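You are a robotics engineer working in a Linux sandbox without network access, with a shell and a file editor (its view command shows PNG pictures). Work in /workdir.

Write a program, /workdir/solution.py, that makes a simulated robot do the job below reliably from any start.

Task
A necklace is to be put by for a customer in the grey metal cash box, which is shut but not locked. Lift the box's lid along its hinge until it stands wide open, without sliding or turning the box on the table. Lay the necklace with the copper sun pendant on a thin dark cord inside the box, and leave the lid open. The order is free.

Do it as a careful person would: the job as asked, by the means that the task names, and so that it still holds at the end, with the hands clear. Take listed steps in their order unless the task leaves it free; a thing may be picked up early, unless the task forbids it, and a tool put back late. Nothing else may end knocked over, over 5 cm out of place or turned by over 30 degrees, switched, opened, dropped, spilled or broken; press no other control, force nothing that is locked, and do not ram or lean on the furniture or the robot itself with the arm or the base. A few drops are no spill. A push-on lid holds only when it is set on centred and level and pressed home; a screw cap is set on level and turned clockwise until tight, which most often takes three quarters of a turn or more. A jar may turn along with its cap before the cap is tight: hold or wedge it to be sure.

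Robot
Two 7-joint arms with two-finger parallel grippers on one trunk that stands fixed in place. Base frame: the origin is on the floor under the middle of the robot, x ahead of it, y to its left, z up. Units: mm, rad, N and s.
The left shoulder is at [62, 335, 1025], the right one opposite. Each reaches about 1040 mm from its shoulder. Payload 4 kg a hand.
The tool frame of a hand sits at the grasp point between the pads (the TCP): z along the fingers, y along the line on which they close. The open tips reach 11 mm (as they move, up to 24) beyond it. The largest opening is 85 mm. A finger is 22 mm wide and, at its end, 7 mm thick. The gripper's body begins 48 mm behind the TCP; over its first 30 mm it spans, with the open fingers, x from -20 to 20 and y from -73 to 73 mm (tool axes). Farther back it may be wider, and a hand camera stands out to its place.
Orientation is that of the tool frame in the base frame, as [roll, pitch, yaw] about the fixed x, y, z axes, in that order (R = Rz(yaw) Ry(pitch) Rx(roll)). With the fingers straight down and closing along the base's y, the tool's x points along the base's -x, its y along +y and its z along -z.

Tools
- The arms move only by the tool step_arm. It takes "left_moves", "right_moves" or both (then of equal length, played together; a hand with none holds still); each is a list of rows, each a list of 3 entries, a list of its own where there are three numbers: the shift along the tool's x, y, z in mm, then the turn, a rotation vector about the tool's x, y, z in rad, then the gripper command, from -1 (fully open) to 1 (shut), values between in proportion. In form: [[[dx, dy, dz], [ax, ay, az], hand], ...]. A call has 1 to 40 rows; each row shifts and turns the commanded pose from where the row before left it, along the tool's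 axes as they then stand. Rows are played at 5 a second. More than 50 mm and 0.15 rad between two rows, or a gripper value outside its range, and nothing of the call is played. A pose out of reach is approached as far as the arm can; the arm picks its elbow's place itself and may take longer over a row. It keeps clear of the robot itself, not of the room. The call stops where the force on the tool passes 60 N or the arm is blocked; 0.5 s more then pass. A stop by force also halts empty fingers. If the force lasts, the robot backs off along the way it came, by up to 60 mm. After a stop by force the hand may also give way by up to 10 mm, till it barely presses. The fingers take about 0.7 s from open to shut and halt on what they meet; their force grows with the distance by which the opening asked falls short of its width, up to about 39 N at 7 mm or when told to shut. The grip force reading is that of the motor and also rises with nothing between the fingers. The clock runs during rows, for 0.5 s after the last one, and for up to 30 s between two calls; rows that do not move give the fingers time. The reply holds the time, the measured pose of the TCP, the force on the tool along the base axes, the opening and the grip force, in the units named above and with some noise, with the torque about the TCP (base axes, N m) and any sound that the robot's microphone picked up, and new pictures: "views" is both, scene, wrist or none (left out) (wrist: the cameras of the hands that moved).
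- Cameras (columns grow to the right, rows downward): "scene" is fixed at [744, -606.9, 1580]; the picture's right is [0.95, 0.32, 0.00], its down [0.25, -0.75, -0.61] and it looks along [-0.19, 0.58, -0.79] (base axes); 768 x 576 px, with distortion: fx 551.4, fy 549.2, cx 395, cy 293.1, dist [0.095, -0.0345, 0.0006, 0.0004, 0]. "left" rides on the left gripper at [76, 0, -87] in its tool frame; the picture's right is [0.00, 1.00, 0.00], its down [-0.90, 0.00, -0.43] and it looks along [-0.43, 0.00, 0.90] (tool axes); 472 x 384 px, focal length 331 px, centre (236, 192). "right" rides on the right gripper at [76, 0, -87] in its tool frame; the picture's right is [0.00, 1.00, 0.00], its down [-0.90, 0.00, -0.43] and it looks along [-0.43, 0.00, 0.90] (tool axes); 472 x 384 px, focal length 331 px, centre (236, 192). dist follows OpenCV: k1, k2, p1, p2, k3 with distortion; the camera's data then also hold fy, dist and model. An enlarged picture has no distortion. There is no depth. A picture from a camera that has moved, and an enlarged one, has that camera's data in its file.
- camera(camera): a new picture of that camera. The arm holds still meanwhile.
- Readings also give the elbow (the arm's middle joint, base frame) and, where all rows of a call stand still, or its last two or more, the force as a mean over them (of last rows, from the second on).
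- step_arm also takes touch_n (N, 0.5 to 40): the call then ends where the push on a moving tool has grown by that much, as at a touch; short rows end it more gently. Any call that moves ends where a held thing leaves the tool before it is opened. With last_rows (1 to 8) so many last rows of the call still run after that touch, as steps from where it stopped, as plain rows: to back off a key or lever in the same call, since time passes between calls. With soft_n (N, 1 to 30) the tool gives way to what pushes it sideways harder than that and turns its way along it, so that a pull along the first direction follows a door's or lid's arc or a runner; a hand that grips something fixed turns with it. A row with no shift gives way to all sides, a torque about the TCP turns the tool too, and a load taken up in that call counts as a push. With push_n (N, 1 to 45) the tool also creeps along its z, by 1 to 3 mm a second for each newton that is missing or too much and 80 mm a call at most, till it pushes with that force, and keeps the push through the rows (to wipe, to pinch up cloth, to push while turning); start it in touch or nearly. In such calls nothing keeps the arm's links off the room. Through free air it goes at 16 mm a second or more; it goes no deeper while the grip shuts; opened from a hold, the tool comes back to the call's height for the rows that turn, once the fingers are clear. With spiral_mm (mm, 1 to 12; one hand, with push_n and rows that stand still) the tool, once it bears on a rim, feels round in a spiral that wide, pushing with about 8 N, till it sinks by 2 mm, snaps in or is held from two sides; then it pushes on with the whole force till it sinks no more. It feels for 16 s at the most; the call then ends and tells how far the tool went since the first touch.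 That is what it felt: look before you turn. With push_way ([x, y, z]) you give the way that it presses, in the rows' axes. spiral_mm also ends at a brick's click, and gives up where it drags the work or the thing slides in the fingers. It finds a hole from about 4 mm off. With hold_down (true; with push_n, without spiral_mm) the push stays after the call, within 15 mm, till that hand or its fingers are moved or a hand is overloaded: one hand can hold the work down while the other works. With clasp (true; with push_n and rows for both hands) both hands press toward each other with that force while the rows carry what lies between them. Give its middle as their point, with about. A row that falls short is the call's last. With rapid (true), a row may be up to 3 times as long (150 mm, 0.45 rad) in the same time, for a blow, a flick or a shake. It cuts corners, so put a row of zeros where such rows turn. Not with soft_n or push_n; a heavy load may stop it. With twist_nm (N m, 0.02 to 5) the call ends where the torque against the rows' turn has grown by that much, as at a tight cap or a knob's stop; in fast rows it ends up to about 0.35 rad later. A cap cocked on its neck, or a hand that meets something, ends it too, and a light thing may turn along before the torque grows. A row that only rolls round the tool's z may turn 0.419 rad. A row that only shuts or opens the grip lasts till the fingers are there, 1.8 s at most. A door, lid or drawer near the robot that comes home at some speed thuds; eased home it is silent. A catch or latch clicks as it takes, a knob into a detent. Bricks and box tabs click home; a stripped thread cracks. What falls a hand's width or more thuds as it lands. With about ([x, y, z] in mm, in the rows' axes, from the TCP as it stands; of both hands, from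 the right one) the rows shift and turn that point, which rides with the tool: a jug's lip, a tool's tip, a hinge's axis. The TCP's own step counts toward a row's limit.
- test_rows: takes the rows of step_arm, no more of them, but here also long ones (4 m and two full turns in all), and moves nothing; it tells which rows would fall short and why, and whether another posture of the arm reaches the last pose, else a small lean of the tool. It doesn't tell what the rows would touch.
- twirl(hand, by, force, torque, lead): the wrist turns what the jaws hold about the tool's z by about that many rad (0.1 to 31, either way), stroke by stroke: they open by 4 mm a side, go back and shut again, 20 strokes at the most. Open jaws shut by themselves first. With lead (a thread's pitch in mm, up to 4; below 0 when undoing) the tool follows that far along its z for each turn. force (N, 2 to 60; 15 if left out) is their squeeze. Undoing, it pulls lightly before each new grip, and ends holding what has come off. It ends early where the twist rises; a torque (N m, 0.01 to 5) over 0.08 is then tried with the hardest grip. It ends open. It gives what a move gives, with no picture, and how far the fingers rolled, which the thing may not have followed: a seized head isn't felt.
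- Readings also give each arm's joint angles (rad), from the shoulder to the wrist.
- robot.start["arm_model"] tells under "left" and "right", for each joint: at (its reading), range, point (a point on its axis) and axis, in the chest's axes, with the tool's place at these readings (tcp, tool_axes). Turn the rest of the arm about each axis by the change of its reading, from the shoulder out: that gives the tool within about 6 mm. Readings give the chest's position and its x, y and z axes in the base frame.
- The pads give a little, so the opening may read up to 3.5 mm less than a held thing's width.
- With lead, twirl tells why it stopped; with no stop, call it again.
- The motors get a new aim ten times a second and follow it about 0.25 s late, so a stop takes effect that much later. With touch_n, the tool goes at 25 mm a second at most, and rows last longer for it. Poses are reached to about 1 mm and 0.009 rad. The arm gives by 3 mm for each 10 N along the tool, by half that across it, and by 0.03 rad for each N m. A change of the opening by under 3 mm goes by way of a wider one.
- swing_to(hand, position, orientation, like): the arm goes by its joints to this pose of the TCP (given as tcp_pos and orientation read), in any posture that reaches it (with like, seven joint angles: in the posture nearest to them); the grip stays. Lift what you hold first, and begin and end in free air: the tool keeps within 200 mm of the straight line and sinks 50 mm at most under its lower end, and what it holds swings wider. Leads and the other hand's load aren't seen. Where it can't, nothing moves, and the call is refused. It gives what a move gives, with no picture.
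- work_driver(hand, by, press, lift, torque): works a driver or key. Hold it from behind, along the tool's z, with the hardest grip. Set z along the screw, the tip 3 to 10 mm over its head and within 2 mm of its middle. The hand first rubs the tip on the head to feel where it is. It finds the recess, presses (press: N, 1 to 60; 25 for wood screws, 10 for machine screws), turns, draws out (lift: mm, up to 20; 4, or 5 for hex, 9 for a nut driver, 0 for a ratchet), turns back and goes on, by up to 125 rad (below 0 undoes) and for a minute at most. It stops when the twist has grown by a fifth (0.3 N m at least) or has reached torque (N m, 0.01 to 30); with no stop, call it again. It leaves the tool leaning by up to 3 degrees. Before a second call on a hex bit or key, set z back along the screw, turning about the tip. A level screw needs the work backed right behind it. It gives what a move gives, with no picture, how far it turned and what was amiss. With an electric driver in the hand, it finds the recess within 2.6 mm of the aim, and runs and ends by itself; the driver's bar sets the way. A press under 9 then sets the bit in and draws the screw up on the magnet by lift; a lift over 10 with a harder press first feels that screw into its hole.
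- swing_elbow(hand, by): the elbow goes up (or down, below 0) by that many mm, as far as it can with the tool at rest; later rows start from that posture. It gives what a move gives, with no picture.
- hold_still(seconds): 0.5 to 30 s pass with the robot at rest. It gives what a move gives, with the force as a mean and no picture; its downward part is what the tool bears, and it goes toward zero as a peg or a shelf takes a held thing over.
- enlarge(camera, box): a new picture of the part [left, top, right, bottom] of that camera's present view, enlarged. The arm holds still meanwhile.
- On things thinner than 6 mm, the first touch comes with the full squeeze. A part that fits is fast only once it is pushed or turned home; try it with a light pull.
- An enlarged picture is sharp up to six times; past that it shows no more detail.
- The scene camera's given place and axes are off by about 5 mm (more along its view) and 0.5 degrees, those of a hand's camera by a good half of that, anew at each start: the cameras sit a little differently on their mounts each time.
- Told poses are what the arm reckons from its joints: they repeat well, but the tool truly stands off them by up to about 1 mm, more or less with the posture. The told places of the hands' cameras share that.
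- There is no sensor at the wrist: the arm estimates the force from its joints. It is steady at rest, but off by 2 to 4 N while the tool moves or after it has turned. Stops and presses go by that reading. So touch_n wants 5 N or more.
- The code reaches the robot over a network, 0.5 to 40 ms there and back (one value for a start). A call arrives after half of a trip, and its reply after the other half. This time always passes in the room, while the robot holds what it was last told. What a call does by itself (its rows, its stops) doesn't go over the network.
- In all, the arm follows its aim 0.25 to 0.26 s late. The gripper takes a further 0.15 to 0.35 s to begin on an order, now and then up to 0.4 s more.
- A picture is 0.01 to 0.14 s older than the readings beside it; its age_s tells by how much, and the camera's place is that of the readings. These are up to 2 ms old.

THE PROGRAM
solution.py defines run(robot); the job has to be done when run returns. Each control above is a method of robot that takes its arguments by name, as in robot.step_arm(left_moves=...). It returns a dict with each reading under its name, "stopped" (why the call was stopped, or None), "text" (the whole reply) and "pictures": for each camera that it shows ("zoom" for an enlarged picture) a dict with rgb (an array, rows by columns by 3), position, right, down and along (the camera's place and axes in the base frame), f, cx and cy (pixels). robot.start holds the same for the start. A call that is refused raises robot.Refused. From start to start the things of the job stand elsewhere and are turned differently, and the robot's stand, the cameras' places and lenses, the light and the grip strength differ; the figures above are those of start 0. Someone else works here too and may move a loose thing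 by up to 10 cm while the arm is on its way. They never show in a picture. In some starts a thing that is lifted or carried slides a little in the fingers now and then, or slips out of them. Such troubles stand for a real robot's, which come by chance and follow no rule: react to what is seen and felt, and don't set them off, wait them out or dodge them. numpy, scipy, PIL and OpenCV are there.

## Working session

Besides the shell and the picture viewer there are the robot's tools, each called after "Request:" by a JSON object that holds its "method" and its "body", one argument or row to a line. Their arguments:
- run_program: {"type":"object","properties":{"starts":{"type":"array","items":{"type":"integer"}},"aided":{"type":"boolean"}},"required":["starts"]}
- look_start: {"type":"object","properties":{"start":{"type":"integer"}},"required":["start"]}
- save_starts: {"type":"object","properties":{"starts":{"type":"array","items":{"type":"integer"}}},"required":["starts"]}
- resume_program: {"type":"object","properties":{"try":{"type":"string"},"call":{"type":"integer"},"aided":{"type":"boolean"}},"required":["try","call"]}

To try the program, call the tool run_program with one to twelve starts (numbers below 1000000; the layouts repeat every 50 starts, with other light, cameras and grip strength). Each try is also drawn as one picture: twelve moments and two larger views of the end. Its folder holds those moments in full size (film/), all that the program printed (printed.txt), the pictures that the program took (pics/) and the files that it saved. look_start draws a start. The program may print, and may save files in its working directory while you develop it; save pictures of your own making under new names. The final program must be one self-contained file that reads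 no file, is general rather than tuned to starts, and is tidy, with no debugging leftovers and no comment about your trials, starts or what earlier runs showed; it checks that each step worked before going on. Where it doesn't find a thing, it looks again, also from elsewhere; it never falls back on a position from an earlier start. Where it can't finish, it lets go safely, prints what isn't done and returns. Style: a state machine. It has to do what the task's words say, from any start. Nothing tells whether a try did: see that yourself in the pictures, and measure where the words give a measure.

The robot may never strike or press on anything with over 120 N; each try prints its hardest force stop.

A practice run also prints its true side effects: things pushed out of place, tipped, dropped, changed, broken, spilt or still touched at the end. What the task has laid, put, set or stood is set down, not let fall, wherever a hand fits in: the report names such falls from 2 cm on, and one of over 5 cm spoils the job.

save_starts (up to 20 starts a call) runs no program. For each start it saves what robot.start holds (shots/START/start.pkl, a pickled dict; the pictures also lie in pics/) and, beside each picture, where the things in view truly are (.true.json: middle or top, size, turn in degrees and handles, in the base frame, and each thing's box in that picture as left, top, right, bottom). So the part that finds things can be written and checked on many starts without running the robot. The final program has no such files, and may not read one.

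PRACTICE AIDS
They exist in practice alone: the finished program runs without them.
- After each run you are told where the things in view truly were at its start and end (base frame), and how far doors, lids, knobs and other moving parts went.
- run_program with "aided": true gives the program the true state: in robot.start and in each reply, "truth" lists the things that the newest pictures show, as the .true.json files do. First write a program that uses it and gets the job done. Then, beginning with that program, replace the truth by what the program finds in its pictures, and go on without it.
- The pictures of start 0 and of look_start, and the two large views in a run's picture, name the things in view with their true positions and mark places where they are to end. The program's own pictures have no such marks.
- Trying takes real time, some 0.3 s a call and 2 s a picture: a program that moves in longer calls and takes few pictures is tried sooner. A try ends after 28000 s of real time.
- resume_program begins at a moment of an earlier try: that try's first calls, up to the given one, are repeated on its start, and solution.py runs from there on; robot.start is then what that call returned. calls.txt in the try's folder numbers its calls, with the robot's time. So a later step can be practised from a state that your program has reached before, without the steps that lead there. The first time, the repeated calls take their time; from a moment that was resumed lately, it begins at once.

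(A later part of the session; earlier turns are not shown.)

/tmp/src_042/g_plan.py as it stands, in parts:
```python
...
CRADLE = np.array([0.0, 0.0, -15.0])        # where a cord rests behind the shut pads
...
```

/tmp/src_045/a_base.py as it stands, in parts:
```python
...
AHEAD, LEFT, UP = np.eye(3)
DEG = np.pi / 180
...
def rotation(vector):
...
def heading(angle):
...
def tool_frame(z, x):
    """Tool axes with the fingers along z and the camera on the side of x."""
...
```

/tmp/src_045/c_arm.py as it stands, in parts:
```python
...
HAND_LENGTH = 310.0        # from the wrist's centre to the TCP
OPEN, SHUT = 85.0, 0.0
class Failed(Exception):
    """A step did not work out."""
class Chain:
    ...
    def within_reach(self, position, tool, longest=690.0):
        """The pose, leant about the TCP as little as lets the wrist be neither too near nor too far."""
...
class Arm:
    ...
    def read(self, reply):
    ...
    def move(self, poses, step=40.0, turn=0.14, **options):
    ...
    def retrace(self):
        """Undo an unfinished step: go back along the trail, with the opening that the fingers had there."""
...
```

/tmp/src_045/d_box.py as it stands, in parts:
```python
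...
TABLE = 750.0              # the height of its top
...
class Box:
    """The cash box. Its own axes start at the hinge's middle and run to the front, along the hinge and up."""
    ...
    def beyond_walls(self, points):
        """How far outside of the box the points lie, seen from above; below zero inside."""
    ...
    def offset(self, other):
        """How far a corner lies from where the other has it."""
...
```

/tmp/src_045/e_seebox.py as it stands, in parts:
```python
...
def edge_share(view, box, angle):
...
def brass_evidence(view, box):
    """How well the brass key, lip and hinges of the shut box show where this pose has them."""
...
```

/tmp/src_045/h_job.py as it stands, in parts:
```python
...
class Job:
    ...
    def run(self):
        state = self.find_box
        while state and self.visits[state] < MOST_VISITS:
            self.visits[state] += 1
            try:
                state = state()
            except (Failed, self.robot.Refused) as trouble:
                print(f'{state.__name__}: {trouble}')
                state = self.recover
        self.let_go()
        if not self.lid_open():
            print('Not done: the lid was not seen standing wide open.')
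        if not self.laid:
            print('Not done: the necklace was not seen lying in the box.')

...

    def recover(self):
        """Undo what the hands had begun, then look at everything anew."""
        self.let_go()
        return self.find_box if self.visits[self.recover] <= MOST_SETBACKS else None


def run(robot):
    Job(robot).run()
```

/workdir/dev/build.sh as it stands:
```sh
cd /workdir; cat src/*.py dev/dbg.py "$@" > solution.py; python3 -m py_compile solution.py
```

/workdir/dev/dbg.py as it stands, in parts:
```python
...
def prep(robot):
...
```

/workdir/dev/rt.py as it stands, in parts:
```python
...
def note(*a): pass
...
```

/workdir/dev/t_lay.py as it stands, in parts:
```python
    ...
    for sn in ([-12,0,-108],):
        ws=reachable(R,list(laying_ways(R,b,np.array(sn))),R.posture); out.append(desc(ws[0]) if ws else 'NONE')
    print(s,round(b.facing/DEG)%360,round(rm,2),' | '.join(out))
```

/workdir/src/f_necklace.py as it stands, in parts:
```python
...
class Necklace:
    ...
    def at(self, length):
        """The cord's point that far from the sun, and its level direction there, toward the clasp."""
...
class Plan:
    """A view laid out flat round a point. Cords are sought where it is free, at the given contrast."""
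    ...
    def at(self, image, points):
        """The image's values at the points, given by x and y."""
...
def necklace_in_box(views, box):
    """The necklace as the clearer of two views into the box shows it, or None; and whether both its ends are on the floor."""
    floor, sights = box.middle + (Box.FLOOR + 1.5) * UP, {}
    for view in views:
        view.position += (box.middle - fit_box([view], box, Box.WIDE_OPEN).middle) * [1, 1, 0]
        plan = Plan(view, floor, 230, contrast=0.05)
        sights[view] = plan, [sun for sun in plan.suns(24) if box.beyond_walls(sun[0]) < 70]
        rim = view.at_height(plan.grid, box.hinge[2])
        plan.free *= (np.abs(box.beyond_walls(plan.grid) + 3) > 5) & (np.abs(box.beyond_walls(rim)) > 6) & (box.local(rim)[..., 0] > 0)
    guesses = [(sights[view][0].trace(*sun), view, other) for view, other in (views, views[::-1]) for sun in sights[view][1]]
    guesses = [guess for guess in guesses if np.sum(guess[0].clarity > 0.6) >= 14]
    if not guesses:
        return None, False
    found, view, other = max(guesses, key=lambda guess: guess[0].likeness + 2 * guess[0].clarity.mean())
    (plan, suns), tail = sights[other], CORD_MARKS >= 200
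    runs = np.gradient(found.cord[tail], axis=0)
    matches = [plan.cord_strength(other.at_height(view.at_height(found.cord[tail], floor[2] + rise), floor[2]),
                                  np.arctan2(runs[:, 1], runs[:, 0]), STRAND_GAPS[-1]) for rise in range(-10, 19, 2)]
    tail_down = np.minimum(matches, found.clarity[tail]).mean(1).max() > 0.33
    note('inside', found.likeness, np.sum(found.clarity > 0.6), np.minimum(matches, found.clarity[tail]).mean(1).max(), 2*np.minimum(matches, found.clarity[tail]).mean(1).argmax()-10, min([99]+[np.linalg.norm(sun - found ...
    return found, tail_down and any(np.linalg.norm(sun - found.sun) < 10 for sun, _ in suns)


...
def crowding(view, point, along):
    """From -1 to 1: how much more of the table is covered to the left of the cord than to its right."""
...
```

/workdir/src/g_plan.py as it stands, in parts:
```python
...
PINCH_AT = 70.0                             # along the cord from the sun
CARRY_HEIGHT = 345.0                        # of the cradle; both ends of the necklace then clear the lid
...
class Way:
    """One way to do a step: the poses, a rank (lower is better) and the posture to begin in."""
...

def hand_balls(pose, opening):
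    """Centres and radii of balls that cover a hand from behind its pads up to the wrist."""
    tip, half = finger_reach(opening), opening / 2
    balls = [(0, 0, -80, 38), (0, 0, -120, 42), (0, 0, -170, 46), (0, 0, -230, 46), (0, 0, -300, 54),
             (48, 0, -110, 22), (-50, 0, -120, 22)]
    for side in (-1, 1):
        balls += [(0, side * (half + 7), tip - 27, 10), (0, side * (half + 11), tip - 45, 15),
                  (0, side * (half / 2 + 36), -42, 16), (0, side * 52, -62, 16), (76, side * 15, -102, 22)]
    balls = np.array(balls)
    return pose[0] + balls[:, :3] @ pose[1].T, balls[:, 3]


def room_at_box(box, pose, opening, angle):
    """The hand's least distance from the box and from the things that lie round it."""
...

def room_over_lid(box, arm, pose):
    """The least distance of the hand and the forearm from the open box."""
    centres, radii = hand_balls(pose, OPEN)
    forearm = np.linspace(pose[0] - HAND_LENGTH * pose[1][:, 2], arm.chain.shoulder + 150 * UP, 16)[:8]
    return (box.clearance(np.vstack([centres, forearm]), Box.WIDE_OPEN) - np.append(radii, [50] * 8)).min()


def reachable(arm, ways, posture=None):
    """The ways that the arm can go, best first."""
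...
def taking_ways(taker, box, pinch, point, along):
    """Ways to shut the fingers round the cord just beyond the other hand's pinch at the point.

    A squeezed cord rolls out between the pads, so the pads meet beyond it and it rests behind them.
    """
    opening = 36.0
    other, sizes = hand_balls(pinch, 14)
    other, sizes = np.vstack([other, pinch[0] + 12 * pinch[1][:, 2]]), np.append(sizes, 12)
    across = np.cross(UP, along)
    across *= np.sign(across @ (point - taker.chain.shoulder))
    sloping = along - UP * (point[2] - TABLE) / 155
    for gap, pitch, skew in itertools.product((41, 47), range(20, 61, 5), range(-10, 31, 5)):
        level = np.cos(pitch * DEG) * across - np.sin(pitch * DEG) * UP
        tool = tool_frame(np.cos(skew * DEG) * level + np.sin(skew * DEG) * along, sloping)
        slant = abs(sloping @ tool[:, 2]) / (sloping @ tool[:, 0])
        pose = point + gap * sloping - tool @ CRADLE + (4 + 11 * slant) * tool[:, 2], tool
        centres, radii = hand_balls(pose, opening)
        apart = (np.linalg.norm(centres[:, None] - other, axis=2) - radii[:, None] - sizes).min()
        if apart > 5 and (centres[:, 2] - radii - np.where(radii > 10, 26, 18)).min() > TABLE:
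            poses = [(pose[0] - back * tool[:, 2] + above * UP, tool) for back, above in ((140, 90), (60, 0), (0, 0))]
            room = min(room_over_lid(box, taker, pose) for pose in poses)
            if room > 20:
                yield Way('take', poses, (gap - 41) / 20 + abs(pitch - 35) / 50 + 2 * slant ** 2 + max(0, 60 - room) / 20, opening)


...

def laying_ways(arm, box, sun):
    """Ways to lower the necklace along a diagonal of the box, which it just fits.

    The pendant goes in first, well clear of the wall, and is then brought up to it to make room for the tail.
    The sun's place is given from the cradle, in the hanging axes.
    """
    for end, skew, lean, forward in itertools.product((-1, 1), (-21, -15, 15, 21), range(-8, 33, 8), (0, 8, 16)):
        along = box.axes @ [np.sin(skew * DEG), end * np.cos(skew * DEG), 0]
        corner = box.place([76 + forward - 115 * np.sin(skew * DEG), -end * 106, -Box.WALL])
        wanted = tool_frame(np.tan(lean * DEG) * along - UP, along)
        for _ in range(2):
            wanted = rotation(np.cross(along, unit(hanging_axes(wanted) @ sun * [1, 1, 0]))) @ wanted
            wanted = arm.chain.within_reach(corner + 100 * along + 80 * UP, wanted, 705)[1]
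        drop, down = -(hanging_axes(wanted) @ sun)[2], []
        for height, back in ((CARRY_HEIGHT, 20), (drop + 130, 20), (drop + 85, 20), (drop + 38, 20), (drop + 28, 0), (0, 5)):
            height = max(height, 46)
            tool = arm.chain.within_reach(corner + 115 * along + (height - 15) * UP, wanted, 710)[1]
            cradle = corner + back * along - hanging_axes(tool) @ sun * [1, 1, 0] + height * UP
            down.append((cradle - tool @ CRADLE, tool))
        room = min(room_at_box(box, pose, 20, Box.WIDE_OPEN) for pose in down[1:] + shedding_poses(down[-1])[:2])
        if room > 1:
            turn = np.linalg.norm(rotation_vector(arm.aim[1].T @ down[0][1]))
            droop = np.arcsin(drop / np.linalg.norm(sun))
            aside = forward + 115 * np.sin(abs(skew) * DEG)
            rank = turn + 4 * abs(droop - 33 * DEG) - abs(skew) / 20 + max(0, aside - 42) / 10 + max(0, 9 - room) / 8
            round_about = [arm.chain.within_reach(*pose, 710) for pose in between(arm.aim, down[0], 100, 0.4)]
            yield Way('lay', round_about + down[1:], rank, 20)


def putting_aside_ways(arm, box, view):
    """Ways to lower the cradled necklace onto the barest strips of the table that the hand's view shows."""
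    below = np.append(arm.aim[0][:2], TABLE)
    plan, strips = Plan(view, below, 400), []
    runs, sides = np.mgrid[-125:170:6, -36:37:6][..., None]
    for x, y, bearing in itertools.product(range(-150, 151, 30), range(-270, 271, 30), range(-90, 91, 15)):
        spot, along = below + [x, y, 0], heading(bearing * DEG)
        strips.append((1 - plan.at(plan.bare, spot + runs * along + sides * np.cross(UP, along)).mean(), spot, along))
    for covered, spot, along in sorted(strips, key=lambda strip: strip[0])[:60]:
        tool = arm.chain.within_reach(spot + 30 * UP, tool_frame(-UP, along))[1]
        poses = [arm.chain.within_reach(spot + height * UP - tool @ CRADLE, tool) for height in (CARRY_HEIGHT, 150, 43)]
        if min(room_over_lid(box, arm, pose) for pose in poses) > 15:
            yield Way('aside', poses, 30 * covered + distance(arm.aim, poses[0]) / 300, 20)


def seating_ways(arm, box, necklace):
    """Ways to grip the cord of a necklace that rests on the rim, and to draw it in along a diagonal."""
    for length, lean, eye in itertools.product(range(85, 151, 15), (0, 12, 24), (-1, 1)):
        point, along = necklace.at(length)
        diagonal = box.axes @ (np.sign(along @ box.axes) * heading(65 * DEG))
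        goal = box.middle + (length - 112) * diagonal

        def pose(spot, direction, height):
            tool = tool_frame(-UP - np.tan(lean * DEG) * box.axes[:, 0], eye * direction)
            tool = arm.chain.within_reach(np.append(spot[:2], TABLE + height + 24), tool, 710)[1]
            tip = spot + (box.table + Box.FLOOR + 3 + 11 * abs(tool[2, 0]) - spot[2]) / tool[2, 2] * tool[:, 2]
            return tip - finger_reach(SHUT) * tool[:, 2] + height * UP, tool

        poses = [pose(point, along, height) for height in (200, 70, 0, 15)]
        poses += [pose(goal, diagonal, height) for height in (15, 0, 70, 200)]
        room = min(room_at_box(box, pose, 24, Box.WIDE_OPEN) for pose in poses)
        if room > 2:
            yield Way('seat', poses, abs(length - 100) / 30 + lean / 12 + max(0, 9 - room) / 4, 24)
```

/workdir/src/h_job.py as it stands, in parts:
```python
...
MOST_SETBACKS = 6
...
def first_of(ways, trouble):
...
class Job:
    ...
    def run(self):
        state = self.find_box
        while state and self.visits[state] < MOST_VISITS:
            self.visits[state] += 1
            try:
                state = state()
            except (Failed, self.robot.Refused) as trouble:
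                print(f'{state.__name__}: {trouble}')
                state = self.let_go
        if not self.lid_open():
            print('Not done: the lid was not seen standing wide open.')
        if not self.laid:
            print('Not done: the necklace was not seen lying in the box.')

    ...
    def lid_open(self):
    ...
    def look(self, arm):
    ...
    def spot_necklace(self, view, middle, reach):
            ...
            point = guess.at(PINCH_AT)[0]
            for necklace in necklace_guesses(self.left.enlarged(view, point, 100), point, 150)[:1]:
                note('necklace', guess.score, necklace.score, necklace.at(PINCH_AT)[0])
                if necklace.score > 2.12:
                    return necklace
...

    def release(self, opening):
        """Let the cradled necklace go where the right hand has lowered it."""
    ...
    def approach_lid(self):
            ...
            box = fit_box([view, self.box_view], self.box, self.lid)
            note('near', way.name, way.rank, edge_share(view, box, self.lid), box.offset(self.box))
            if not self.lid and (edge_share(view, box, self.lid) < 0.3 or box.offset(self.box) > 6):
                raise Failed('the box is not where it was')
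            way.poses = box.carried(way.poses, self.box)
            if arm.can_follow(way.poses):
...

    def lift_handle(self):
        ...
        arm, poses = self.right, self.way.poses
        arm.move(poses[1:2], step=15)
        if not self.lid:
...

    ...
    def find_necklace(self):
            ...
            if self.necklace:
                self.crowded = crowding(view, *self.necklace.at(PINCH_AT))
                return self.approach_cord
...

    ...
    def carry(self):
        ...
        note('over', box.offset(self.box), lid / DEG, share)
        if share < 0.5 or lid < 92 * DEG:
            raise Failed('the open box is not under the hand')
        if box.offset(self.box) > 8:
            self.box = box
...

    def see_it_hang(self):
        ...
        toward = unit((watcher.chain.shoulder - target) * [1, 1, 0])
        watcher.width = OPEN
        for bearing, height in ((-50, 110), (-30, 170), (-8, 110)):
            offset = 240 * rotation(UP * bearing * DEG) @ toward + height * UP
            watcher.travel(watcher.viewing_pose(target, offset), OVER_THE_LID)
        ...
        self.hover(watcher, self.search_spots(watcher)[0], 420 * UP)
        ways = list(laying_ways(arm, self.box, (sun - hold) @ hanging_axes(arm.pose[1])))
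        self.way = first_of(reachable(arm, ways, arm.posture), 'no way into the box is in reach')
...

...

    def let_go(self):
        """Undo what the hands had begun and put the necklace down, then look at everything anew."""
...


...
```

```bash
cd /workdir; python3 - <<'EOF'
p='src/h_job.py'; s=open(p).read()
s=s.replace('''            if not self.lid and (edge_share(view, box, self.lid) < 0.3 or box.offset(self.box) > 6):
                raise Failed('the box is not where it was')
''','''            if way.name == 'lip' and not self.lid:
                in_place = edge_share(view, box, self.lid) > 0.3 and brass_evidence(view, box) > 0.1
            else:
                in_place = edge_share(view, box, self.lid) > 0.4
            if not in_place or box.offset(self.box) > 6:
                raise Failed('the box is not where it was')
''')
s=s.replace("edge_share(view, box, self.lid), box.offset(self.box))","edge_share(view, box, self.lid), brass_evidence(view, box), box.offset(self.box))")
s=s.replace("arm.move(poses[1:2], step=15)","arm.move(poses[1:2], step=15, touch_n=10)")
open(p,'w').write(s)
EOF
cat > dev/x6.py <<'EOF'
class Faulty(Job):
    def approach_lid(self):
        n=self.visits[self.approach_lid]
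        if n==1: self.box=Box(*self.box.values+[30,-45,0,0]); self.box_view.position+=[30,-45,0]
        nxt=super().approach_lid()
        if n==2:
            P=self.way.poses; d=P[-1][0]-P[-2][0]; self.way.poses=P[:-6]+[(P[-7][0]-50*P[-7][1][:,2],P[-7][1])]
        return nxt
    def pinch_cord(self):
        if self.visits[self.pinch_cord]==1: self.necklace.cord[:,1]+=10
        return super().pinch_cord()
    def take_over(self):
        if self.visits[self.take_over]==1: p,T=self.way.poses[-1]; self.way.poses[-1]=(p-55*T[:,2],T)
        return super().take_over()
def run(robot): Faulty(robot).run()
EOF
sh dev/build.sh dev/x6.py
```

```text
(no output)
```

Request:
{"method": "run_program", "body": {
  "starts": [126,124]
}}

```text
start 126: the program ran to its end; ended at 405 s after 240 calls; force stops 0; side effects: none; picture: runs/052_start126/film.png
truly, at the start (base frame, mm): lid of the cash box middle [658.0, -301.0, 828.0], turned to -0.0 degrees (shut 0.0, open 100.0); copper sun necklace middle [741.0, 284.0, 753.0], turned -90.0 degrees; cash box middle [654.0, -301.0, 777.0], turned -91.0 degrees; cash box key middle [587.0, -307.0, 785.0], turned to 90.0 degrees (shut 0.0, open 90.0); turquoise shell pendant middle [630.0, 82.0, 757.0], turned -90.0 degrees; malachite sun pendant middle [635.0, 28.0, 758.0], turned -90.0 degrees; drop charm middle [627.0, 113.0, 756.0], turned -90.0 degrees; dolphin charm middle [636.0, 103.0, 756.0], turned -90.0 degrees; green stone pendant middle [631.0, 135.0, 759.0], turned -90.0 degrees; shell charm middle [652.0, 98.0, 756.0], turned -90.0 degrees; linen liner middle [652.0, 100.0, 753.0], turned -90.0 degrees; seahorse charm middle [659.0, 108.0, 758.0], turned -90.0 degrees; copper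 sun charm middle [666.0, 85.0, 758.0], turned -90.0 degrees; lapis sun pendant middle [635.0, -27.0, 758.0], turned -90.0 degrees; fish bead middle [676.0, 62.0, 757.0], turned -90.0 degrees; linen liner middle [652.0, -2.0, 754.0], turned -90.0 degrees
truly, at the end (base frame, mm): lid of the cash box middle [771.0, -304.0, 878.0], turned to 100.0 degrees (shut 0.0, open 100.0); copper sun necklace middle [630.0, -307.0, 757.0], turned -15.0 degrees; open cash box top [660.0, -301.0, 753.0], turned -91.0 degrees; cash box middle [655.0, -301.0, 777.0], turned -91.0 degrees; cash box key middle [588.0, -306.0, 785.0], turned to 90.0 degrees (shut 0.0, open 90.0); wire heart earring middle [684.0, 318.0, 753.0], turned -90.0 degrees; wire heart earring middle [683.0, 353.0, 752.0], turned -90.0 degrees; oval hoop earring middle [738.0, 328.0, 752.0], turned -90.0 degrees; oval hoop earring middle [741.0, 309.0, 752.0], turned -90.0 degrees; beaded ring earring middle [634.0, 328.0, 752.0], turned -90.0 degrees; rose quartz earring middle [693.0, 405.0, 754.0], turned -90.0 degrees; large hoop earring middle [741.0, 363.0, 751.0], turned -90.0 degrees; beaded ring earring middle [633.0, 355.0, 752.0], turned -90.0 degrees; large hoop earring middle [742.0, 387.0, 751.0], turned -90.0 degrees; oblong hoop earring middle [773.0, 329.0, 751.0], turned -90.0 degrees; oblong hoop earring middle [776.0, 314.0, 751.0], turned -90.0 degrees
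truly, parts that move: lid of the cash box turns from 0 (shut) to 100 (open) degrees: -0 at the start, -0 to 100 on the way, 100 at the end; cash box key turns from 0 (shut) to 90 (open) degrees: 90 at the start, 90 to 90 on the way, 90 at the end
   box [660.1, -300.0, 751.3, 3.1] 0.0 0.93
   near lip 1.95 0.23 -0.1 0.04
approach_lid: the box is not where it was
   box [660.3, -300.0, 751.1, 3.1] 0.0 0.92
   near lip 1.95 0.77 0.23 0.39
   box [661.0, -299.5, 749.4, 3.1] 79.0 0.76
   near lip 1.45 0.85 0.0 1.55
   box [662.5, -299.8, 749.5, 3.1] 100.0 0.8
   necklace 2.22 2.49 [697.1, 274.0, 751.5]
   again 2.44 [696.8, 273.9, 751.5] -1.0
   touch [-0.36, -0.65, 8.07]
   touch [-0.36, -0.55, 7.87]
   touch [-0.56, -0.55, 7.67]
   lifted 0.0
pinch_cord: the cord is not between the fingers
   box [662.2, -299.6, 749.6, 3.1] 100.0 0.8
   necklace 2.27 2.49 [698.3, 267.4, 751.5]
   again 2.44 [697.6, 266.0, 751.5] -1.0
   touch [0.4, 1.4, 20.2]
   touch [0.8, 0.2, 20.3]
   touch [0.9, 0.2, 20.3]
   lifted 0.0
pinch_cord: the cord is not between the fingers
   box [662.3, -299.9, 749.5, 3.1] 100.0 0.83
   necklace 2.32 2.53 [698.9, 267.5, 751.5]
   again 2.45 [697.6, 266.1, 751.5] -1.0
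   touch [0.4, -0.8, 20.0]
   touch [-0.36, 0.74, 7.67]
   touch [0.24, 0.24, 5.67]
   lifted 2.5
   lifted 2.5
   over 0.94 100.0 0.83
   hang [0.0, -0.0, 0.22] [-82.5, 45.0, 22.5]
see_it_hang: the necklace does not hang from the hand
   aside 5.82 [725.8, -538.3, 778.0]
   box [662.3, -299.7, 749.6, 3.1] 100.0 0.81
check_inside: the necklace is not in the box
   necklace 2.34 2.52 [666.5, 277.1, 751.5]
   again 2.46 [665.0, 275.6, 751.5] -1.0
   touch [-1.2, -1.24, 5.67]
   lifted 2.8
   lifted 2.8
   over 0.18 100.0 0.84
   hang [0.43, 0.42, 0.44] [-95.0, -2.5, -50.0]
   box [662.3, -299.8, 749.6, 3.1] 100.0 0.82
   inside 0.51 37.0 0.8 -4.0 3.06

start 124: the program ran to its end; ended at 325 s after 203 calls; force stops 0; side effects: none; picture: runs/052_start124/film.png
truly, at the start (base frame, mm): lid of the cash box middle [684.0, -289.0, 828.0], turned to -0.0 degrees (shut 0.0, open 100.0); copper sun necklace middle [741.0, 284.0, 753.0], turned -90.0 degrees; cash box middle [684.0, -286.0, 777.0], turned 176.0 degrees; malachite sun pendant middle [635.0, 28.0, 758.0], turned -90.0 degrees; turquoise shell pendant middle [630.0, 82.0, 757.0], turned -90.0 degrees; lapis sun pendant middle [635.0, -27.0, 758.0], turned -90.0 degrees; drop charm middle [627.0, 113.0, 756.0], turned -90.0 degrees; dolphin charm middle [636.0, 103.0, 756.0], turned -90.0 degrees; green stone pendant middle [631.0, 135.0, 759.0], turned -90.0 degrees; linen liner middle [652.0, -2.0, 754.0], turned -90.0 degrees; shell charm middle [652.0, 98.0, 756.0], turned -90.0 degrees; linen liner middle [652.0, 100.0, 753.0], turned -90.0 degrees; seahorse charm middle [659.0, 108.0, 758.0], turned -90.0 degrees; copper sun charm middle [666.0, 85.0, 758.0], turned -90.0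 degrees; garnet sun pendant middle [675.0, 0.0, 758.0], turned -90.0 degrees; fish bead middle [676.0, 62.0, 757.0], turned -90.0 degrees
truly, at the end (base frame, mm): lid of the cash box middle [678.0, -403.0, 878.0], turned to 100.0 degrees (shut 0.0, open 100.0); copper sun necklace middle [679.0, -304.0, 757.0], turned -66.0 degrees; open cash box top [684.0, -292.0, 753.0], turned 177.0 degrees; cash box middle [684.0, -288.0, 777.0], turned 177.0 degrees; cash box key middle [680.0, -220.0, 785.0], turned to 90.0 degrees (shut 0.0, open 90.0); wire heart earring middle [684.0, 318.0, 753.0], turned -90.0 degrees; wire heart earring middle [683.0, 353.0, 752.0], turned -90.0 degrees; oval hoop earring middle [738.0, 328.0, 752.0], turned -90.0 degrees; oval hoop earring middle [741.0, 309.0, 752.0], turned -90.0 degrees; beaded ring earring middle [634.0, 328.0, 752.0], turned -90.0 degrees; rose quartz earring middle [693.0, 405.0, 754.0], turned -90.0 degrees; large hoop earring middle [741.0, 363.0, 751.0], turned -90.0 degrees; beaded ring earring middle [633.0, 355.0, 752.0], turned -90.0 degrees; large hoop earring middle [742.0, 387.0, 751.0], turned -90.0 degrees; oblong hoop earring middle [773.0, 329.0, 751.0], turned -90.0 degrees; oblong hoop earring middle [776.0, 314.0, 751.0], turned -90.0 degrees
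truly, parts that move: lid of the cash box turns from 0 (shut) to 100 (open) degrees: -0 at the start, -0 to 100 on the way, 100 at the end; cash box key turns from 0 (shut) to 90 (open) degrees: 90 at the start, 90 to 90 on the way, 90 at the end
   box [680.7, -289.8, 750.1, 1.5] 0.0 0.93
   near handle 0.25 0.0 -0.33 0.0
approach_lid: the box is not where it was
   box [680.4, -290.0, 750.5, 1.5] 0.0 0.88
   near handle 0.34 0.76 0.57 0.8
   box [679.4, -288.6, 749.0, 1.5] 74.5 0.55
   box [680.1, -293.9, 748.6, 1.5] 73.0 0.82
   near handle 0.5 0.56 -0.09 0.61
   box [679.5, -293.8, 748.3, 1.5] 100.0 0.89
   necklace 2.08 2.48 [698.4, 276.5, 751.5]
   again 2.35 [697.0, 275.3, 751.5] -1.0
   touch [0.33, -0.13, 8.47]
   touch [0.03, -0.03, 6.37]
   lifted 0.0
pinch_cord: the cord is not between the fingers
   box [679.6, -294.0, 748.2, 1.5] 100.0 0.92
   necklace 2.16 2.47 [697.6, 273.6, 751.5]
   again 2.37 [697.6, 273.1, 751.5] -1.0
   touch [-0.51, -0.31, 6.47]
   lifted 2.8
   lifted 2.8
   over 0.36 100.0 0.88
   hang [0.0, -0.0, 0.21] [-97.5, 57.5, -17.5]
see_it_hang: the necklace does not hang from the hand
   aside 2.18 [711.6, -113.3, 778.0]
   box [679.3, -294.0, 748.3, 1.5] 100.0 0.89
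check_inside: the necklace is not in the box
   necklace 2.23 2.47 [666.1, 280.8, 751.5]
   again 2.36 [665.9, 280.2, 751.5] -1.0
   touch [-0.21, 1.8, 6.67]
   lifted 2.8
   lifted 2.8
   over 0.66 100.0 0.87
   hang [0.4, 0.42, 0.42] [-95.0, -2.5, -45.0]
   box [679.3, -293.9, 748.3, 1.5] 100.0 0.9
   inside 0.71 35.0 0.92 -4.0 0.0
```

```bash
cd /workdir; python3 - <<'EOF'
p='src/h_job.py'; s=open(p).read()
s=s.replace("self.crowded = crowding(view, *self.necklace.at(PINCH_AT))","self.crowded = crowding(view, *self.necklace.at(PINCH_AT)) * (1, 2, 1.5)[self.visits[self.pinch_cord] % 3]")
open(p,'w').write(s)
EOF
grep -n "enlarge\|camera" runs/052_start126/calls.txt | head -24 | tr '\n' ';'
cat > dev/x5.py <<'EOF'
class Faulty(Job):
    def carry(self):
        if self.visits[self.carry]==1:
            super().carry(); raise Failed('injected')
        return super().carry()
def run(robot):
    prep(robot); j=Faulty(robot); j.box=Box(662.2,-299.6,749.6,179*DEG); j.lid=100*DEG; j.visits[j.pinch_cord]=1; j.run()
EOF
sh dev/build.sh dev/x5.py
```

```text
1:1 0.0 s camera;2:2 0.2 s camera;3:3 0.3 s camera;4:4 0.5 s camera;11:11 19.0 s camera;15:15 31.1 s camera;21:21 46.4 s camera;25:25 53.3 s camera;35:35 74.5 s camera;39:39 85.5 s camera;49:49 106.5 s camera;51:51 107.5 s camera;52:52 109.5 s enlarge;59:59 117.4 s camera;85:85 156.0 s camera;87:87 156.9 s camera;88:88 159.2 s enlarge;95:95 166.8 s camera;121:121 202.2 s camera;123:123 204.2 s camera;124:124 205.6 s enlarge;131:131 213.4 s camera;145:145 234.1 s camera;150:150 247.1 s camera;
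```

Request:
{"method": "resume_program", "body": {
  "try": "052_start126",
  "call": 85
}}

```text
start 126: the program ran to its end; ended at 544 s after 303 calls; force stops 0; side effects: none; picture: runs/053_start126/film.png
truly, at the start (base frame, mm): lid of the cash box middle [658.0, -301.0, 828.0], turned to -0.0 degrees (shut 0.0, open 100.0); copper sun necklace middle [741.0, 284.0, 753.0], turned -90.0 degrees; cash box middle [654.0, -301.0, 777.0], turned -91.0 degrees; cash box key middle [587.0, -307.0, 785.0], turned to 90.0 degrees (shut 0.0, open 90.0); turquoise shell pendant middle [630.0, 82.0, 757.0], turned -90.0 degrees; malachite sun pendant middle [635.0, 28.0, 758.0], turned -90.0 degrees; drop charm middle [627.0, 113.0, 756.0], turned -90.0 degrees; dolphin charm middle [636.0, 103.0, 756.0], turned -90.0 degrees; green stone pendant middle [631.0, 135.0, 759.0], turned -90.0 degrees; shell charm middle [652.0, 98.0, 756.0], turned -90.0 degrees; linen liner middle [652.0, 100.0, 753.0], turned -90.0 degrees; seahorse charm middle [659.0, 108.0, 758.0], turned -90.0 degrees; copper sun charm middle [666.0, 85.0, 758.0], turned -90.0 degrees; lapis sun pendant middle [635.0, -27.0, 758.0], turned -90.0 degrees; fish bead middle [676.0, 62.0, 757.0], turned -90.0 degrees; linen liner middle [652.0, -2.0, 754.0], turned -90.0 degrees
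truly, at the end (base frame, mm): lid of the cash box middle [771.0, -304.0, 878.0], turned to 100.0 degrees (shut 0.0, open 100.0); copper sun necklace middle [716.0, -523.0, 753.0], turned -90.0 degrees; open cash box top [660.0, -301.0, 753.0], turned -91.0 degrees; cash box middle [655.0, -301.0, 777.0], turned -91.0 degrees; small hoop earring middle [837.0, 337.0, 751.0], turned -90.0 degrees; small hoop earring middle [836.0, 322.0, 751.0], turned -90.0 degrees; tiny hoop earring middle [827.0, 358.0, 751.0], turned -90.0 degrees; tiny hoop earring middle [832.0, 376.0, 751.0], turned -90.0 degrees; triangle hoop earring middle [806.0, 326.0, 751.0], turned -90.0 degrees; triangle hoop earring middle [806.0, 300.0, 751.0], turned -90.0 degrees; round hoop earring middle [801.0, 358.0, 752.0], turned -90.0 degrees; round hoop earring middle [796.0, 375.0, 752.0], turned -90.0 degrees; carnelian earring middle [844.0, 216.0, 772.0], turned -90.0 degrees; carnelian earring card middle [884.0, 202.0, 776.0], turned -90.0 degrees; brown card pack middle [888.0, 201.0, 774.0], turned -90.0 degrees; oblong hoop earring middle [776.0, 314.0, 751.0], turned -90.0 degrees
truly, parts that move: lid of the cash box turns from 0 (shut) to 100 (open) degrees: -0 at the start, -0 to 100 on the way, 100 at the end; cash box key turns from 0 (shut) to 90 (open) degrees: 90 at the start, 90 to 90 on the way, 90 at the end
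heck_inside: the necklace is not in the box
   necklace 1.2 1.27 [763.1, 485.9, 751.5]
   necklace 1.13 1.33 [762.4, 486.0, 751.5]
   necklace 1.11 1.21 [745.3, 486.2, 751.5]
   necklace 1.29 1.5 [688.3, 46.7, 751.5]
   necklace 1.22 1.4 [714.5, 154.7, 751.5]
   necklace 1.2 1.48 [824.5, 46.4, 751.5]
   necklace 1.24 1.58 [720.9, 718.1, 751.5]
   necklace 1.23 1.42 [609.9, 650.2, 751.5]
   necklace 1.22 1.42 [609.9, 656.1, 751.5]
   necklace 1.46 1.56 [936.3, 144.9, 751.5]
   necklace 1.37 1.25 [1088.8, 578.1, 751.5]
   necklace 1.3 1.27 [1088.9, 577.9, 751.5]
find_necklace: the necklace was not found
   box [662.5, -301.0, 749.6, 3.1] 100.0 0.8
check_inside: the necklace is not in the box
   necklace 1.33 1.2 [810.1, 485.8, 751.5]
   necklace 1.27 1.32 [730.0, 485.9, 751.5]
   necklace 1.26 1.27 [744.4, 486.2, 751.5]
   necklace 1.28 1.41 [688.7, 46.5, 751.5]
   necklace 1.12 1.34 [714.9, 154.7, 751.5]
   necklace 1.09 1.34 [709.5, 55.8, 751.5]
   necklace 1.36 1.48 [609.6, 648.7, 751.5]
   necklace 1.35 1.47 [609.4, 641.4, 751.5]
   necklace 1.33 1.48 [609.4, 642.3, 751.5]
   necklace 1.16 1.5 [934.1, 529.0, 751.5]
   necklace 1.16 1.24 [939.7, 149.0, 751.5]
   necklace 0.75 0.73 [863.2, 255.0, 751.5]
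find_necklace: the necklace was not found
   box [662.7, -300.8, 749.5, 3.1] 100.0 0.82
check_inside: the necklace is not in the box
   necklace 1.34 1.27 [742.4, 486.1, 751.5]
   necklace 1.32 1.66 [802.5, 244.3, 751.5]
   necklace 1.29 1.28 [778.6, 485.9, 751.5]
   necklace 1.29 1.35 [714.8, 155.7, 751.5]
   necklace 1.28 1.46 [688.6, 46.9, 751.5]
   necklace 1.15 1.36 [714.9, 155.6, 751.5]
   necklace 1.41 1.5 [608.9, 567.9, 751.5]
   necklace 1.34 1.47 [609.4, 659.4, 751.5]
   necklace 1.31 1.48 [609.4, 658.8, 751.5]
   necklace 1.07 1.54 [923.3, 530.0, 751.5]
   necklace 1.02 1.54 [923.2, 530.2, 751.5]
   necklace 0.71 0.74 [861.9, 255.1, 751.5]
find_necklace: the necklace was not found
   box [662.4, -301.0, 749.5, 3.1] 100.0 0.83
check_inside: the necklace is not in the box
   necklace 1.41 1.6 [802.8, 243.7, 751.5]
   necklace 1.35 1.4 [728.2, 486.0, 751.5]
   necklace 1.31 1.4 [746.7, 486.0, 751.5]
   necklace 1.33 1.41 [689.4, 46.5, 751.5]
   necklace 1.21 1.45 [688.7, 46.6, 751.5]
   necklace 1.12 1.44 [689.2, 46.5, 751.5]
   necklace 1.08 1.48 [926.7, 530.0, 751.5]
   necklace 0.82 0.84 [938.1, 222.8, 751.5]
   necklace 0.7 0.86 [935.8, 222.6, 751.5]
find_necklace: the necklace was not found
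Not done: the necklace was not seen lying in the box.
```

```bash
cd /workdir; head -14 runs/053_start126/printed.txt
```

```text
   box [662.5, -301.3, 749.6, 3.1] 100.0 0.81
   necklace 2.17 2.47 [696.1, 268.4, 751.5]
   again 2.35 [695.2, 268.2, 751.5] -2.0
   touch [-0.43, 1.5, 5.87]
   lifted 2.5
   lifted 2.5
   over 0.95 100.0 0.83
carry: injected
   aside 5.76 [726.8, -543.4, 778.0]
   box [662.4, -300.8, 749.5, 3.1] 100.0 0.82
check_inside: the necklace is not in the box
   necklace 1.09 1.18 [760.4, 485.9, 751.5]
   necklace 1.08 1.18 [756.1, 486.2, 751.5]
   necklace 1.07 1.41 [714.1, 113.4, 751.5]
```

```bash
cd /workdir; python3 - <<'EOF'
p='src/g_plan.py'; s=open(p).read()
a=s.index('def putting_aside_ways'); b=s.index('def seating_ways')
s=s[:a]+'''def putting_aside_ways(arm, picker, box, view):
    """Ways to lower the cradled necklace onto a bare strip of the table, if possible where the picker gets at it."""
    below = np.append(arm.aim[0][:2], TABLE)
    plan, strips = Plan(view, below, 400), []
    runs, sides = np.mgrid[-125:170:6, -36:37:6][..., None]
    for x, y, bearing in itertools.product(range(-150, 151, 30), range(-280, 281, 20), range(-90, 46, 15)):
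        spot, along = below + [x, y, 0], heading(bearing * DEG)
        bare = plan.at(plan.bare, spot + runs * along + sides * np.cross(UP, along)).mean()
        strips.append((np.linalg.norm(spot - HAND_LENGTH * along - picker.chain.shoulder) / 100 - 40 * bare, spot, along))
    for rank, spot, along in sorted(strips, key=lambda strip: strip[0])[:100]:
        tool = arm.chain.within_reach(spot + 30 * UP, tool_frame(-UP, along))[1]
        poses = [arm.chain.within_reach(spot + height * UP - tool @ CRADLE, tool) for height in (CARRY_HEIGHT, 150, 43)]
        if min(room_over_lid(box, arm, pose, 20) for pose in poses) > 15:
            yield Way('aside', poses, rank, 20)


'''+s[b:]
s=s.replace("def room_over_lid(box, arm, pose):","def room_over_lid(box, arm, pose, opening):").replace("hand_balls(pose, OPEN)","hand_balls(pose, opening)").replace("room_over_lid(box, taker, pose)","room_over_lid(box, taker, pose, opening)")
open(p,'w').write(s)
p='src/h_job.py'; s=open(p).read()
a=s.index('    def let_go'); b=s.index('def run(robot)')
s=s[:a]+'''    def recover(self):
        """Undo what the hands had begun, then try again or give up."""
        self.right.retrace()
        self.left.retrace()
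        worn_out = self.visits[self.recover] > MOST_SETBACKS
        if self.holding:
            return self.carry if self.visits[self.carry] % 3 and not worn_out else self.put_aside
        return None if worn_out else self.find_box

    def put_aside(self):
        arm = self.right
        ways = list(putting_aside_ways(arm, self.left, self.box, self.look(arm)))
        way = first_of(reachable(arm, ways, arm.posture), 'there is no room to put the necklace down')
        note('aside', way.rank, way.poses[-1][0], way.poses[-1][1][:, 0])
        arm.move(way.poses[:2], step=20, turn=0.1)
        arm.move(way.poses[2:], step=8)
        self.release(way.opening)
        arm.move(way.poses[1::-1], step=25)
        arm.trail = []
        return self.recover


'''+s[b:]
s=s.replace("state = self.let_go","state = self.recover")
s=s.replace("offset = 240 * rotation(UP * bearing * DEG) @ toward + height * UP","offset = 240 * rotation(UP * (bearing + shift) * DEG) @ toward + height * UP")
s=s.replace("        watcher.width = OPEN\n","        watcher.width, shift = OPEN, (-10, 0, 12)[self.visits[self.see_it_hang] % 3]\n")
s=s.replace('''                note('necklace', guess.score, necklace.score, necklace.at(PINCH_AT)[0])
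''','''                necklace.score > 1.8 and note('necklace', guess.score, necklace.score, necklace.at(PINCH_AT)[0])
''')
open(p,'w').write(s)
EOF
cat > dev/x6.py <<'EOF'
class Faulty(Job):
    def see_it_hang(self):
        if self.visits[self.see_it_hang] in (1,3): raise Failed('injected')
        return super().see_it_hang()
    def lay_down(self):
        if self.visits[self.lay_down]==1:
            self.right.move(self.way.poses[:-2], step=15, turn=0.1); raise Failed('injected')
        return super().lay_down()
def run(robot): Faulty(robot).run()
EOF
sh dev/build.sh dev/x6.py
```

```text
(no output)
```

Request:
{"method": "run_program", "body": {
  "starts": [229,228]
}}

```text
start 229: the program ran to its end; ended at 168 s after 117 calls; force stops 0; side effects: none; picture: runs/054_start229/film.png
truly, at the start (base frame, mm): lid of the cash box middle [624.0, -407.0, 828.0], turned to -0.0 degrees (shut 0.0, open 100.0); copper sun necklace middle [691.0, 284.0, 753.0], turned -90.0 degrees; cash box middle [620.0, -408.0, 777.0], turned -84.0 degrees; cash box key middle [554.0, -422.0, 785.0], turned to 90.0 degrees (shut 0.0, open 90.0); turquoise shell pendant middle [580.0, 82.0, 757.0], turned -90.0 degrees; malachite sun pendant middle [585.0, 28.0, 758.0], turned -90.0 degrees; dolphin charm middle [586.0, 103.0, 756.0], turned -90.0 degrees; drop charm middle [577.0, 113.0, 756.0], turned -90.0 degrees; shell charm middle [602.0, 98.0, 756.0], turned -90.0 degrees; fish bead middle [626.0, 62.0, 757.0], turned -90.0 degrees; copper sun charm middle [616.0, 85.0, 758.0], turned -90.0 degrees; seahorse charm middle [609.0, 108.0, 758.0], turned -90.0 degrees; green stone pendant middle [581.0, 135.0, 759.0], turned -90.0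 degrees; linen liner middle [602.0, 100.0, 753.0], turned -90.0 degrees; lapis sun pendant middle [585.0, -27.0, 758.0], turned -90.0 degrees; linen liner middle [602.0, -2.0, 754.0], turned -90.0 degrees
truly, at the end (base frame, mm): lid of the cash box middle [736.0, -395.0, 878.0], turned to 100.0 degrees (shut 0.0, open 100.0); copper sun necklace middle [658.0, -600.0, 753.0], turned -102.0 degrees; open cash box top [626.0, -407.0, 753.0], turned -84.0 degrees; cash box middle [621.0, -407.0, 777.0], turned -84.0 degrees; cash box key middle [555.0, -422.0, 785.0], turned to 90.0 degrees (shut 0.0, open 90.0); oval hoop earring middle [688.0, 328.0, 752.0], turned -90.0 degrees; oval hoop earring middle [691.0, 309.0, 752.0], turned -90.0 degrees; large hoop earring middle [691.0, 363.0, 751.0], turned -90.0 degrees; oblong hoop earring middle [723.0, 329.0, 751.0], turned -90.0 degrees; thick hoop earring middle [726.0, 360.0, 752.0], turned -90.0 degrees; oblong hoop earring middle [726.0, 314.0, 751.0], turned -90.0 degrees; wire heart earring middle [634.0, 318.0, 753.0], turned -90.0 degrees; thick hoop earring middle [719.0, 380.0, 752.0], turned -90.0 degrees; large hoop earring middle [692.0, 387.0, 751.0], turned -90.0 degrees; wire heart earring middle [633.0, 353.0, 752.0], turned -90.0 degrees; round hoop earring middle [751.0, 358.0, 752.0], turned -90.0 degrees
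truly, parts that move: lid of the cash box turns from 0 (shut) to 100 (open) degrees: -0 at the start, -0 to 100 on the way, 100 at the end; cash box key turns from 0 (shut) to 90 (open) degrees: 90 at the start, 90 to 90 on the way, 90 at the end
   box [625.5, -405.7, 750.7, 3.2] 0.0 0.93
   near lip 1.7 0.85 0.37 0.22
   box [628.0, -404.4, 748.9, 3.2] 100.0 0.88
   necklace 2.08 2.47 [648.7, 274.5, 751.5]
   again 2.37 [646.7, 274.2, 751.5] -1.0
   touch [0.27, -0.55, 6.37]
   lifted 2.9
   lifted 2.9
   over 1.07 100.0 0.85
see_it_hang: injected
   over 1.04 100.0 0.84
   hang [0.41, 0.41, 0.49] [-97.5, -2.5, -50.0]
lay_down: injected
   over 0.7 100.0 0.86
see_it_hang: injected
   aside -27.8 [662.2, -624.9, 778.0] [0.97, -0.26, 0.0]
   box [627.9, -404.7, 749.0, 3.2] 100.0 0.86
   inside 0.54 26.0 0.0 -10.0 99.0
seat_necklace: the cord in the box is out of reach
   box [628.2, -404.4, 749.0, 3.2] 100.0 0.86
   inside 0.57 25.0 0.0 -10.0 99.0
seat_necklace: the cord in the box is out of reach
   box [628.3, -404.3, 749.0, 3.2] 100.0 0.85
   inside 0.54 25.0 0.0 -10.0 99.0
seat_necklace: the cord in the box is out of reach
Not done: the necklace was not seen lying in the box.

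start 228: the program ran to its end; ended at 300 s after 214 calls; force stops 0; side effects: none; picture: runs/054_start228/film.png
truly, at the start (base frame, mm): lid of the cash box middle [713.0, -281.0, 828.0], turned to -0.0 degrees (shut 0.0, open 100.0); copper sun necklace middle [741.0, 284.0, 753.0], turned -90.0 degrees; cash box middle [710.0, -282.0, 777.0], turned -69.0 degrees; cash box key middle [650.0, -313.0, 785.0], turned to 90.0 degrees (shut 0.0, open 90.0); green stone pendant middle [631.0, 135.0, 759.0], turned -90.0 degrees; drop charm middle [627.0, 113.0, 756.0], turned -90.0 degrees; turquoise shell pendant middle [630.0, 82.0, 757.0], turned -90.0 degrees; dolphin charm middle [636.0, 103.0, 756.0], turned -90.0 degrees; shell charm middle [652.0, 98.0, 756.0], turned -90.0 degrees; malachite sun pendant middle [635.0, 28.0, 758.0], turned -90.0 degrees; linen liner middle [652.0, 100.0, 753.0], turned -90.0 degrees; seahorse charm middle [659.0, 108.0, 758.0], turned -90.0 degrees; copper bangle middle [647.0, 200.0, 756.0], turned -90.0 degrees; copper sun charm middle [666.0, 85.0, 758.0], turned -90.0 degrees; lapis pendant middle [672.0, 132.0, 758.0], turned -90.0 degrees; linen liner middle [652.0, 202.0, 754.0], turned -90.0 degrees
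truly, at the end (base frame, mm): lid of the cash box middle [820.0, -239.0, 878.0], turned to 100.0 degrees (shut 0.0, open 100.0); copper sun necklace middle [738.0, -495.0, 753.0], turned -73.0 degrees; open cash box top [716.0, -279.0, 753.0], turned -69.0 degrees; cash box middle [712.0, -281.0, 777.0], turned -69.0 degrees; cash box key middle [652.0, -312.0, 785.0], turned to 90.0 degrees (shut 0.0, open 90.0); small hoop earring middle [837.0, 337.0, 751.0], turned -90.0 degrees; small hoop earring middle [836.0, 322.0, 751.0], turned -90.0 degrees; tiny hoop earring middle [827.0, 358.0, 751.0], turned -90.0 degrees; tiny hoop earring middle [832.0, 376.0, 751.0], turned -90.0 degrees; triangle hoop earring middle [806.0, 326.0, 751.0], turned -90.0 degrees; carnelian earring middle [844.0, 216.0, 772.0], turned -90.0 degrees; triangle hoop earring middle [806.0, 300.0, 751.0], turned -90.0 degrees; round hoop earring middle [801.0, 358.0, 752.0], turned -90.0 degrees; carnelian earring card middle [884.0, 202.0, 776.0], turned -90.0 degrees; brown card pack middle [888.0, 201.0, 774.0], turned -90.0 degrees; round hoop earring middle [796.0, 375.0, 752.0], turned -90.0 degrees
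truly, parts that move: lid of the cash box turns from 0 (shut) to 100 (open) degrees: -0 at the start, -0 to 100 on the way, 100 at the end; cash box key turns from 0 (shut) to 90 (open) degrees: 90 at the start, 90 to 90 on the way, 90 at the end
   box [712.5, -279.7, 751.1, 3.5] 0.0 0.91
   near lip 1.45 0.72 0.89 0.27
   box [716.2, -277.2, 747.9, 3.5] 100.0 0.87
   necklace 2.33 2.49 [697.3, 276.9, 751.5]
   again 2.43 [697.1, 276.3, 751.5] -1.0
   touch [-0.93, 0.32, 6.57]
   lifted 2.9
   lifted 2.9
   over 1.75 100.0 0.75
see_it_hang: injected
   over 0.85 100.0 0.72
   hang [0.46, 0.46, 0.49] [-100.0, 0.0, -35.0]
lay_down: injected
   over 0.81 100.0 0.78
see_it_hang: injected
   aside -29.2 [751.4, -497.1, 778.0] [0.96, 0.26, 0.06]
   box [716.3, -277.3, 747.9, 3.5] 100.0 0.84
check_inside: the necklace is not in the box
find_necklace: the necklace was not found
   box [716.2, -277.6, 747.9, 3.5] 100.0 0.86
check_inside: the necklace is not in the box
find_necklace: the necklace was not found
   box [716.2, -277.3, 747.9, 3.5] 100.0 0.87
check_inside: the necklace is not in the box
find_necklace: the necklace was not found
Not done: the necklace was not seen lying in the box.
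```

```bash
cd /workdir; python3 - <<'EOF'
p='src/g_plan.py'; s=open(p).read()
s=s.replace("def laying_ways(arm, box, sun):","def laying_ways(arm, box, lid, sun):")
s=s.replace("room_at_box(box, pose, 20, Box.WIDE_OPEN) for pose in down","room_at_box(box, pose, 20, lid) for pose in down")
s=s.replace('''def putting_aside_ways(arm, picker, box, view):
    """Ways to lower the cradled necklace onto a bare strip of the table, if possible where the picker gets at it."""''','''def putting_aside_ways(arm, box, view):
    """Ways to lower the cradled necklace onto a bare strip of the table that the hand's view shows."""''')
s=s.replace("strips.append((np.linalg.norm(spot - HAND_LENGTH * along - picker.chain.shoulder) / 100 - 40 * bare, spot, along))","strips.append((abs(spot[1]) / 200 - 40 * bare, spot, along))")
open(p,'w').write(s)
p='src/f_necklace.py'; s=open(p).read()
s=s.replace("if np.sum(guess[0].clarity > 0.6) >= 14]","if np.sum(guess[0].clarity[box.beyond_walls(guess[0].cord) < 0] > 0.6) >= 14]")
open(p,'w').write(s)
p='src/h_job.py'; s=open(p).read()
s=s.replace('''        if share < 0.5 or lid < 92 * DEG:
            raise Failed('the open box is not under the hand')
''','''        if share < 0.5 or not lid:
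            raise Failed('the open box is not under the hand')
        self.lid = lid
''')
s=s.replace('''        ways = list(laying_ways(arm, self.box, (sun - hold)''','''        lid = Box.WIDE_OPEN if self.lid_open() else self.lid
        ways = list(laying_ways(arm, self.box, lid, (sun - hold)''')
open(p,'w').write(s)
EOF
sed -i 's/laying_ways(R,b,np/laying_ways(R,b,Box.WIDE_OPEN,np/' dev/t_lay.py; sh dev/build.sh
```

```text
(no output)
```

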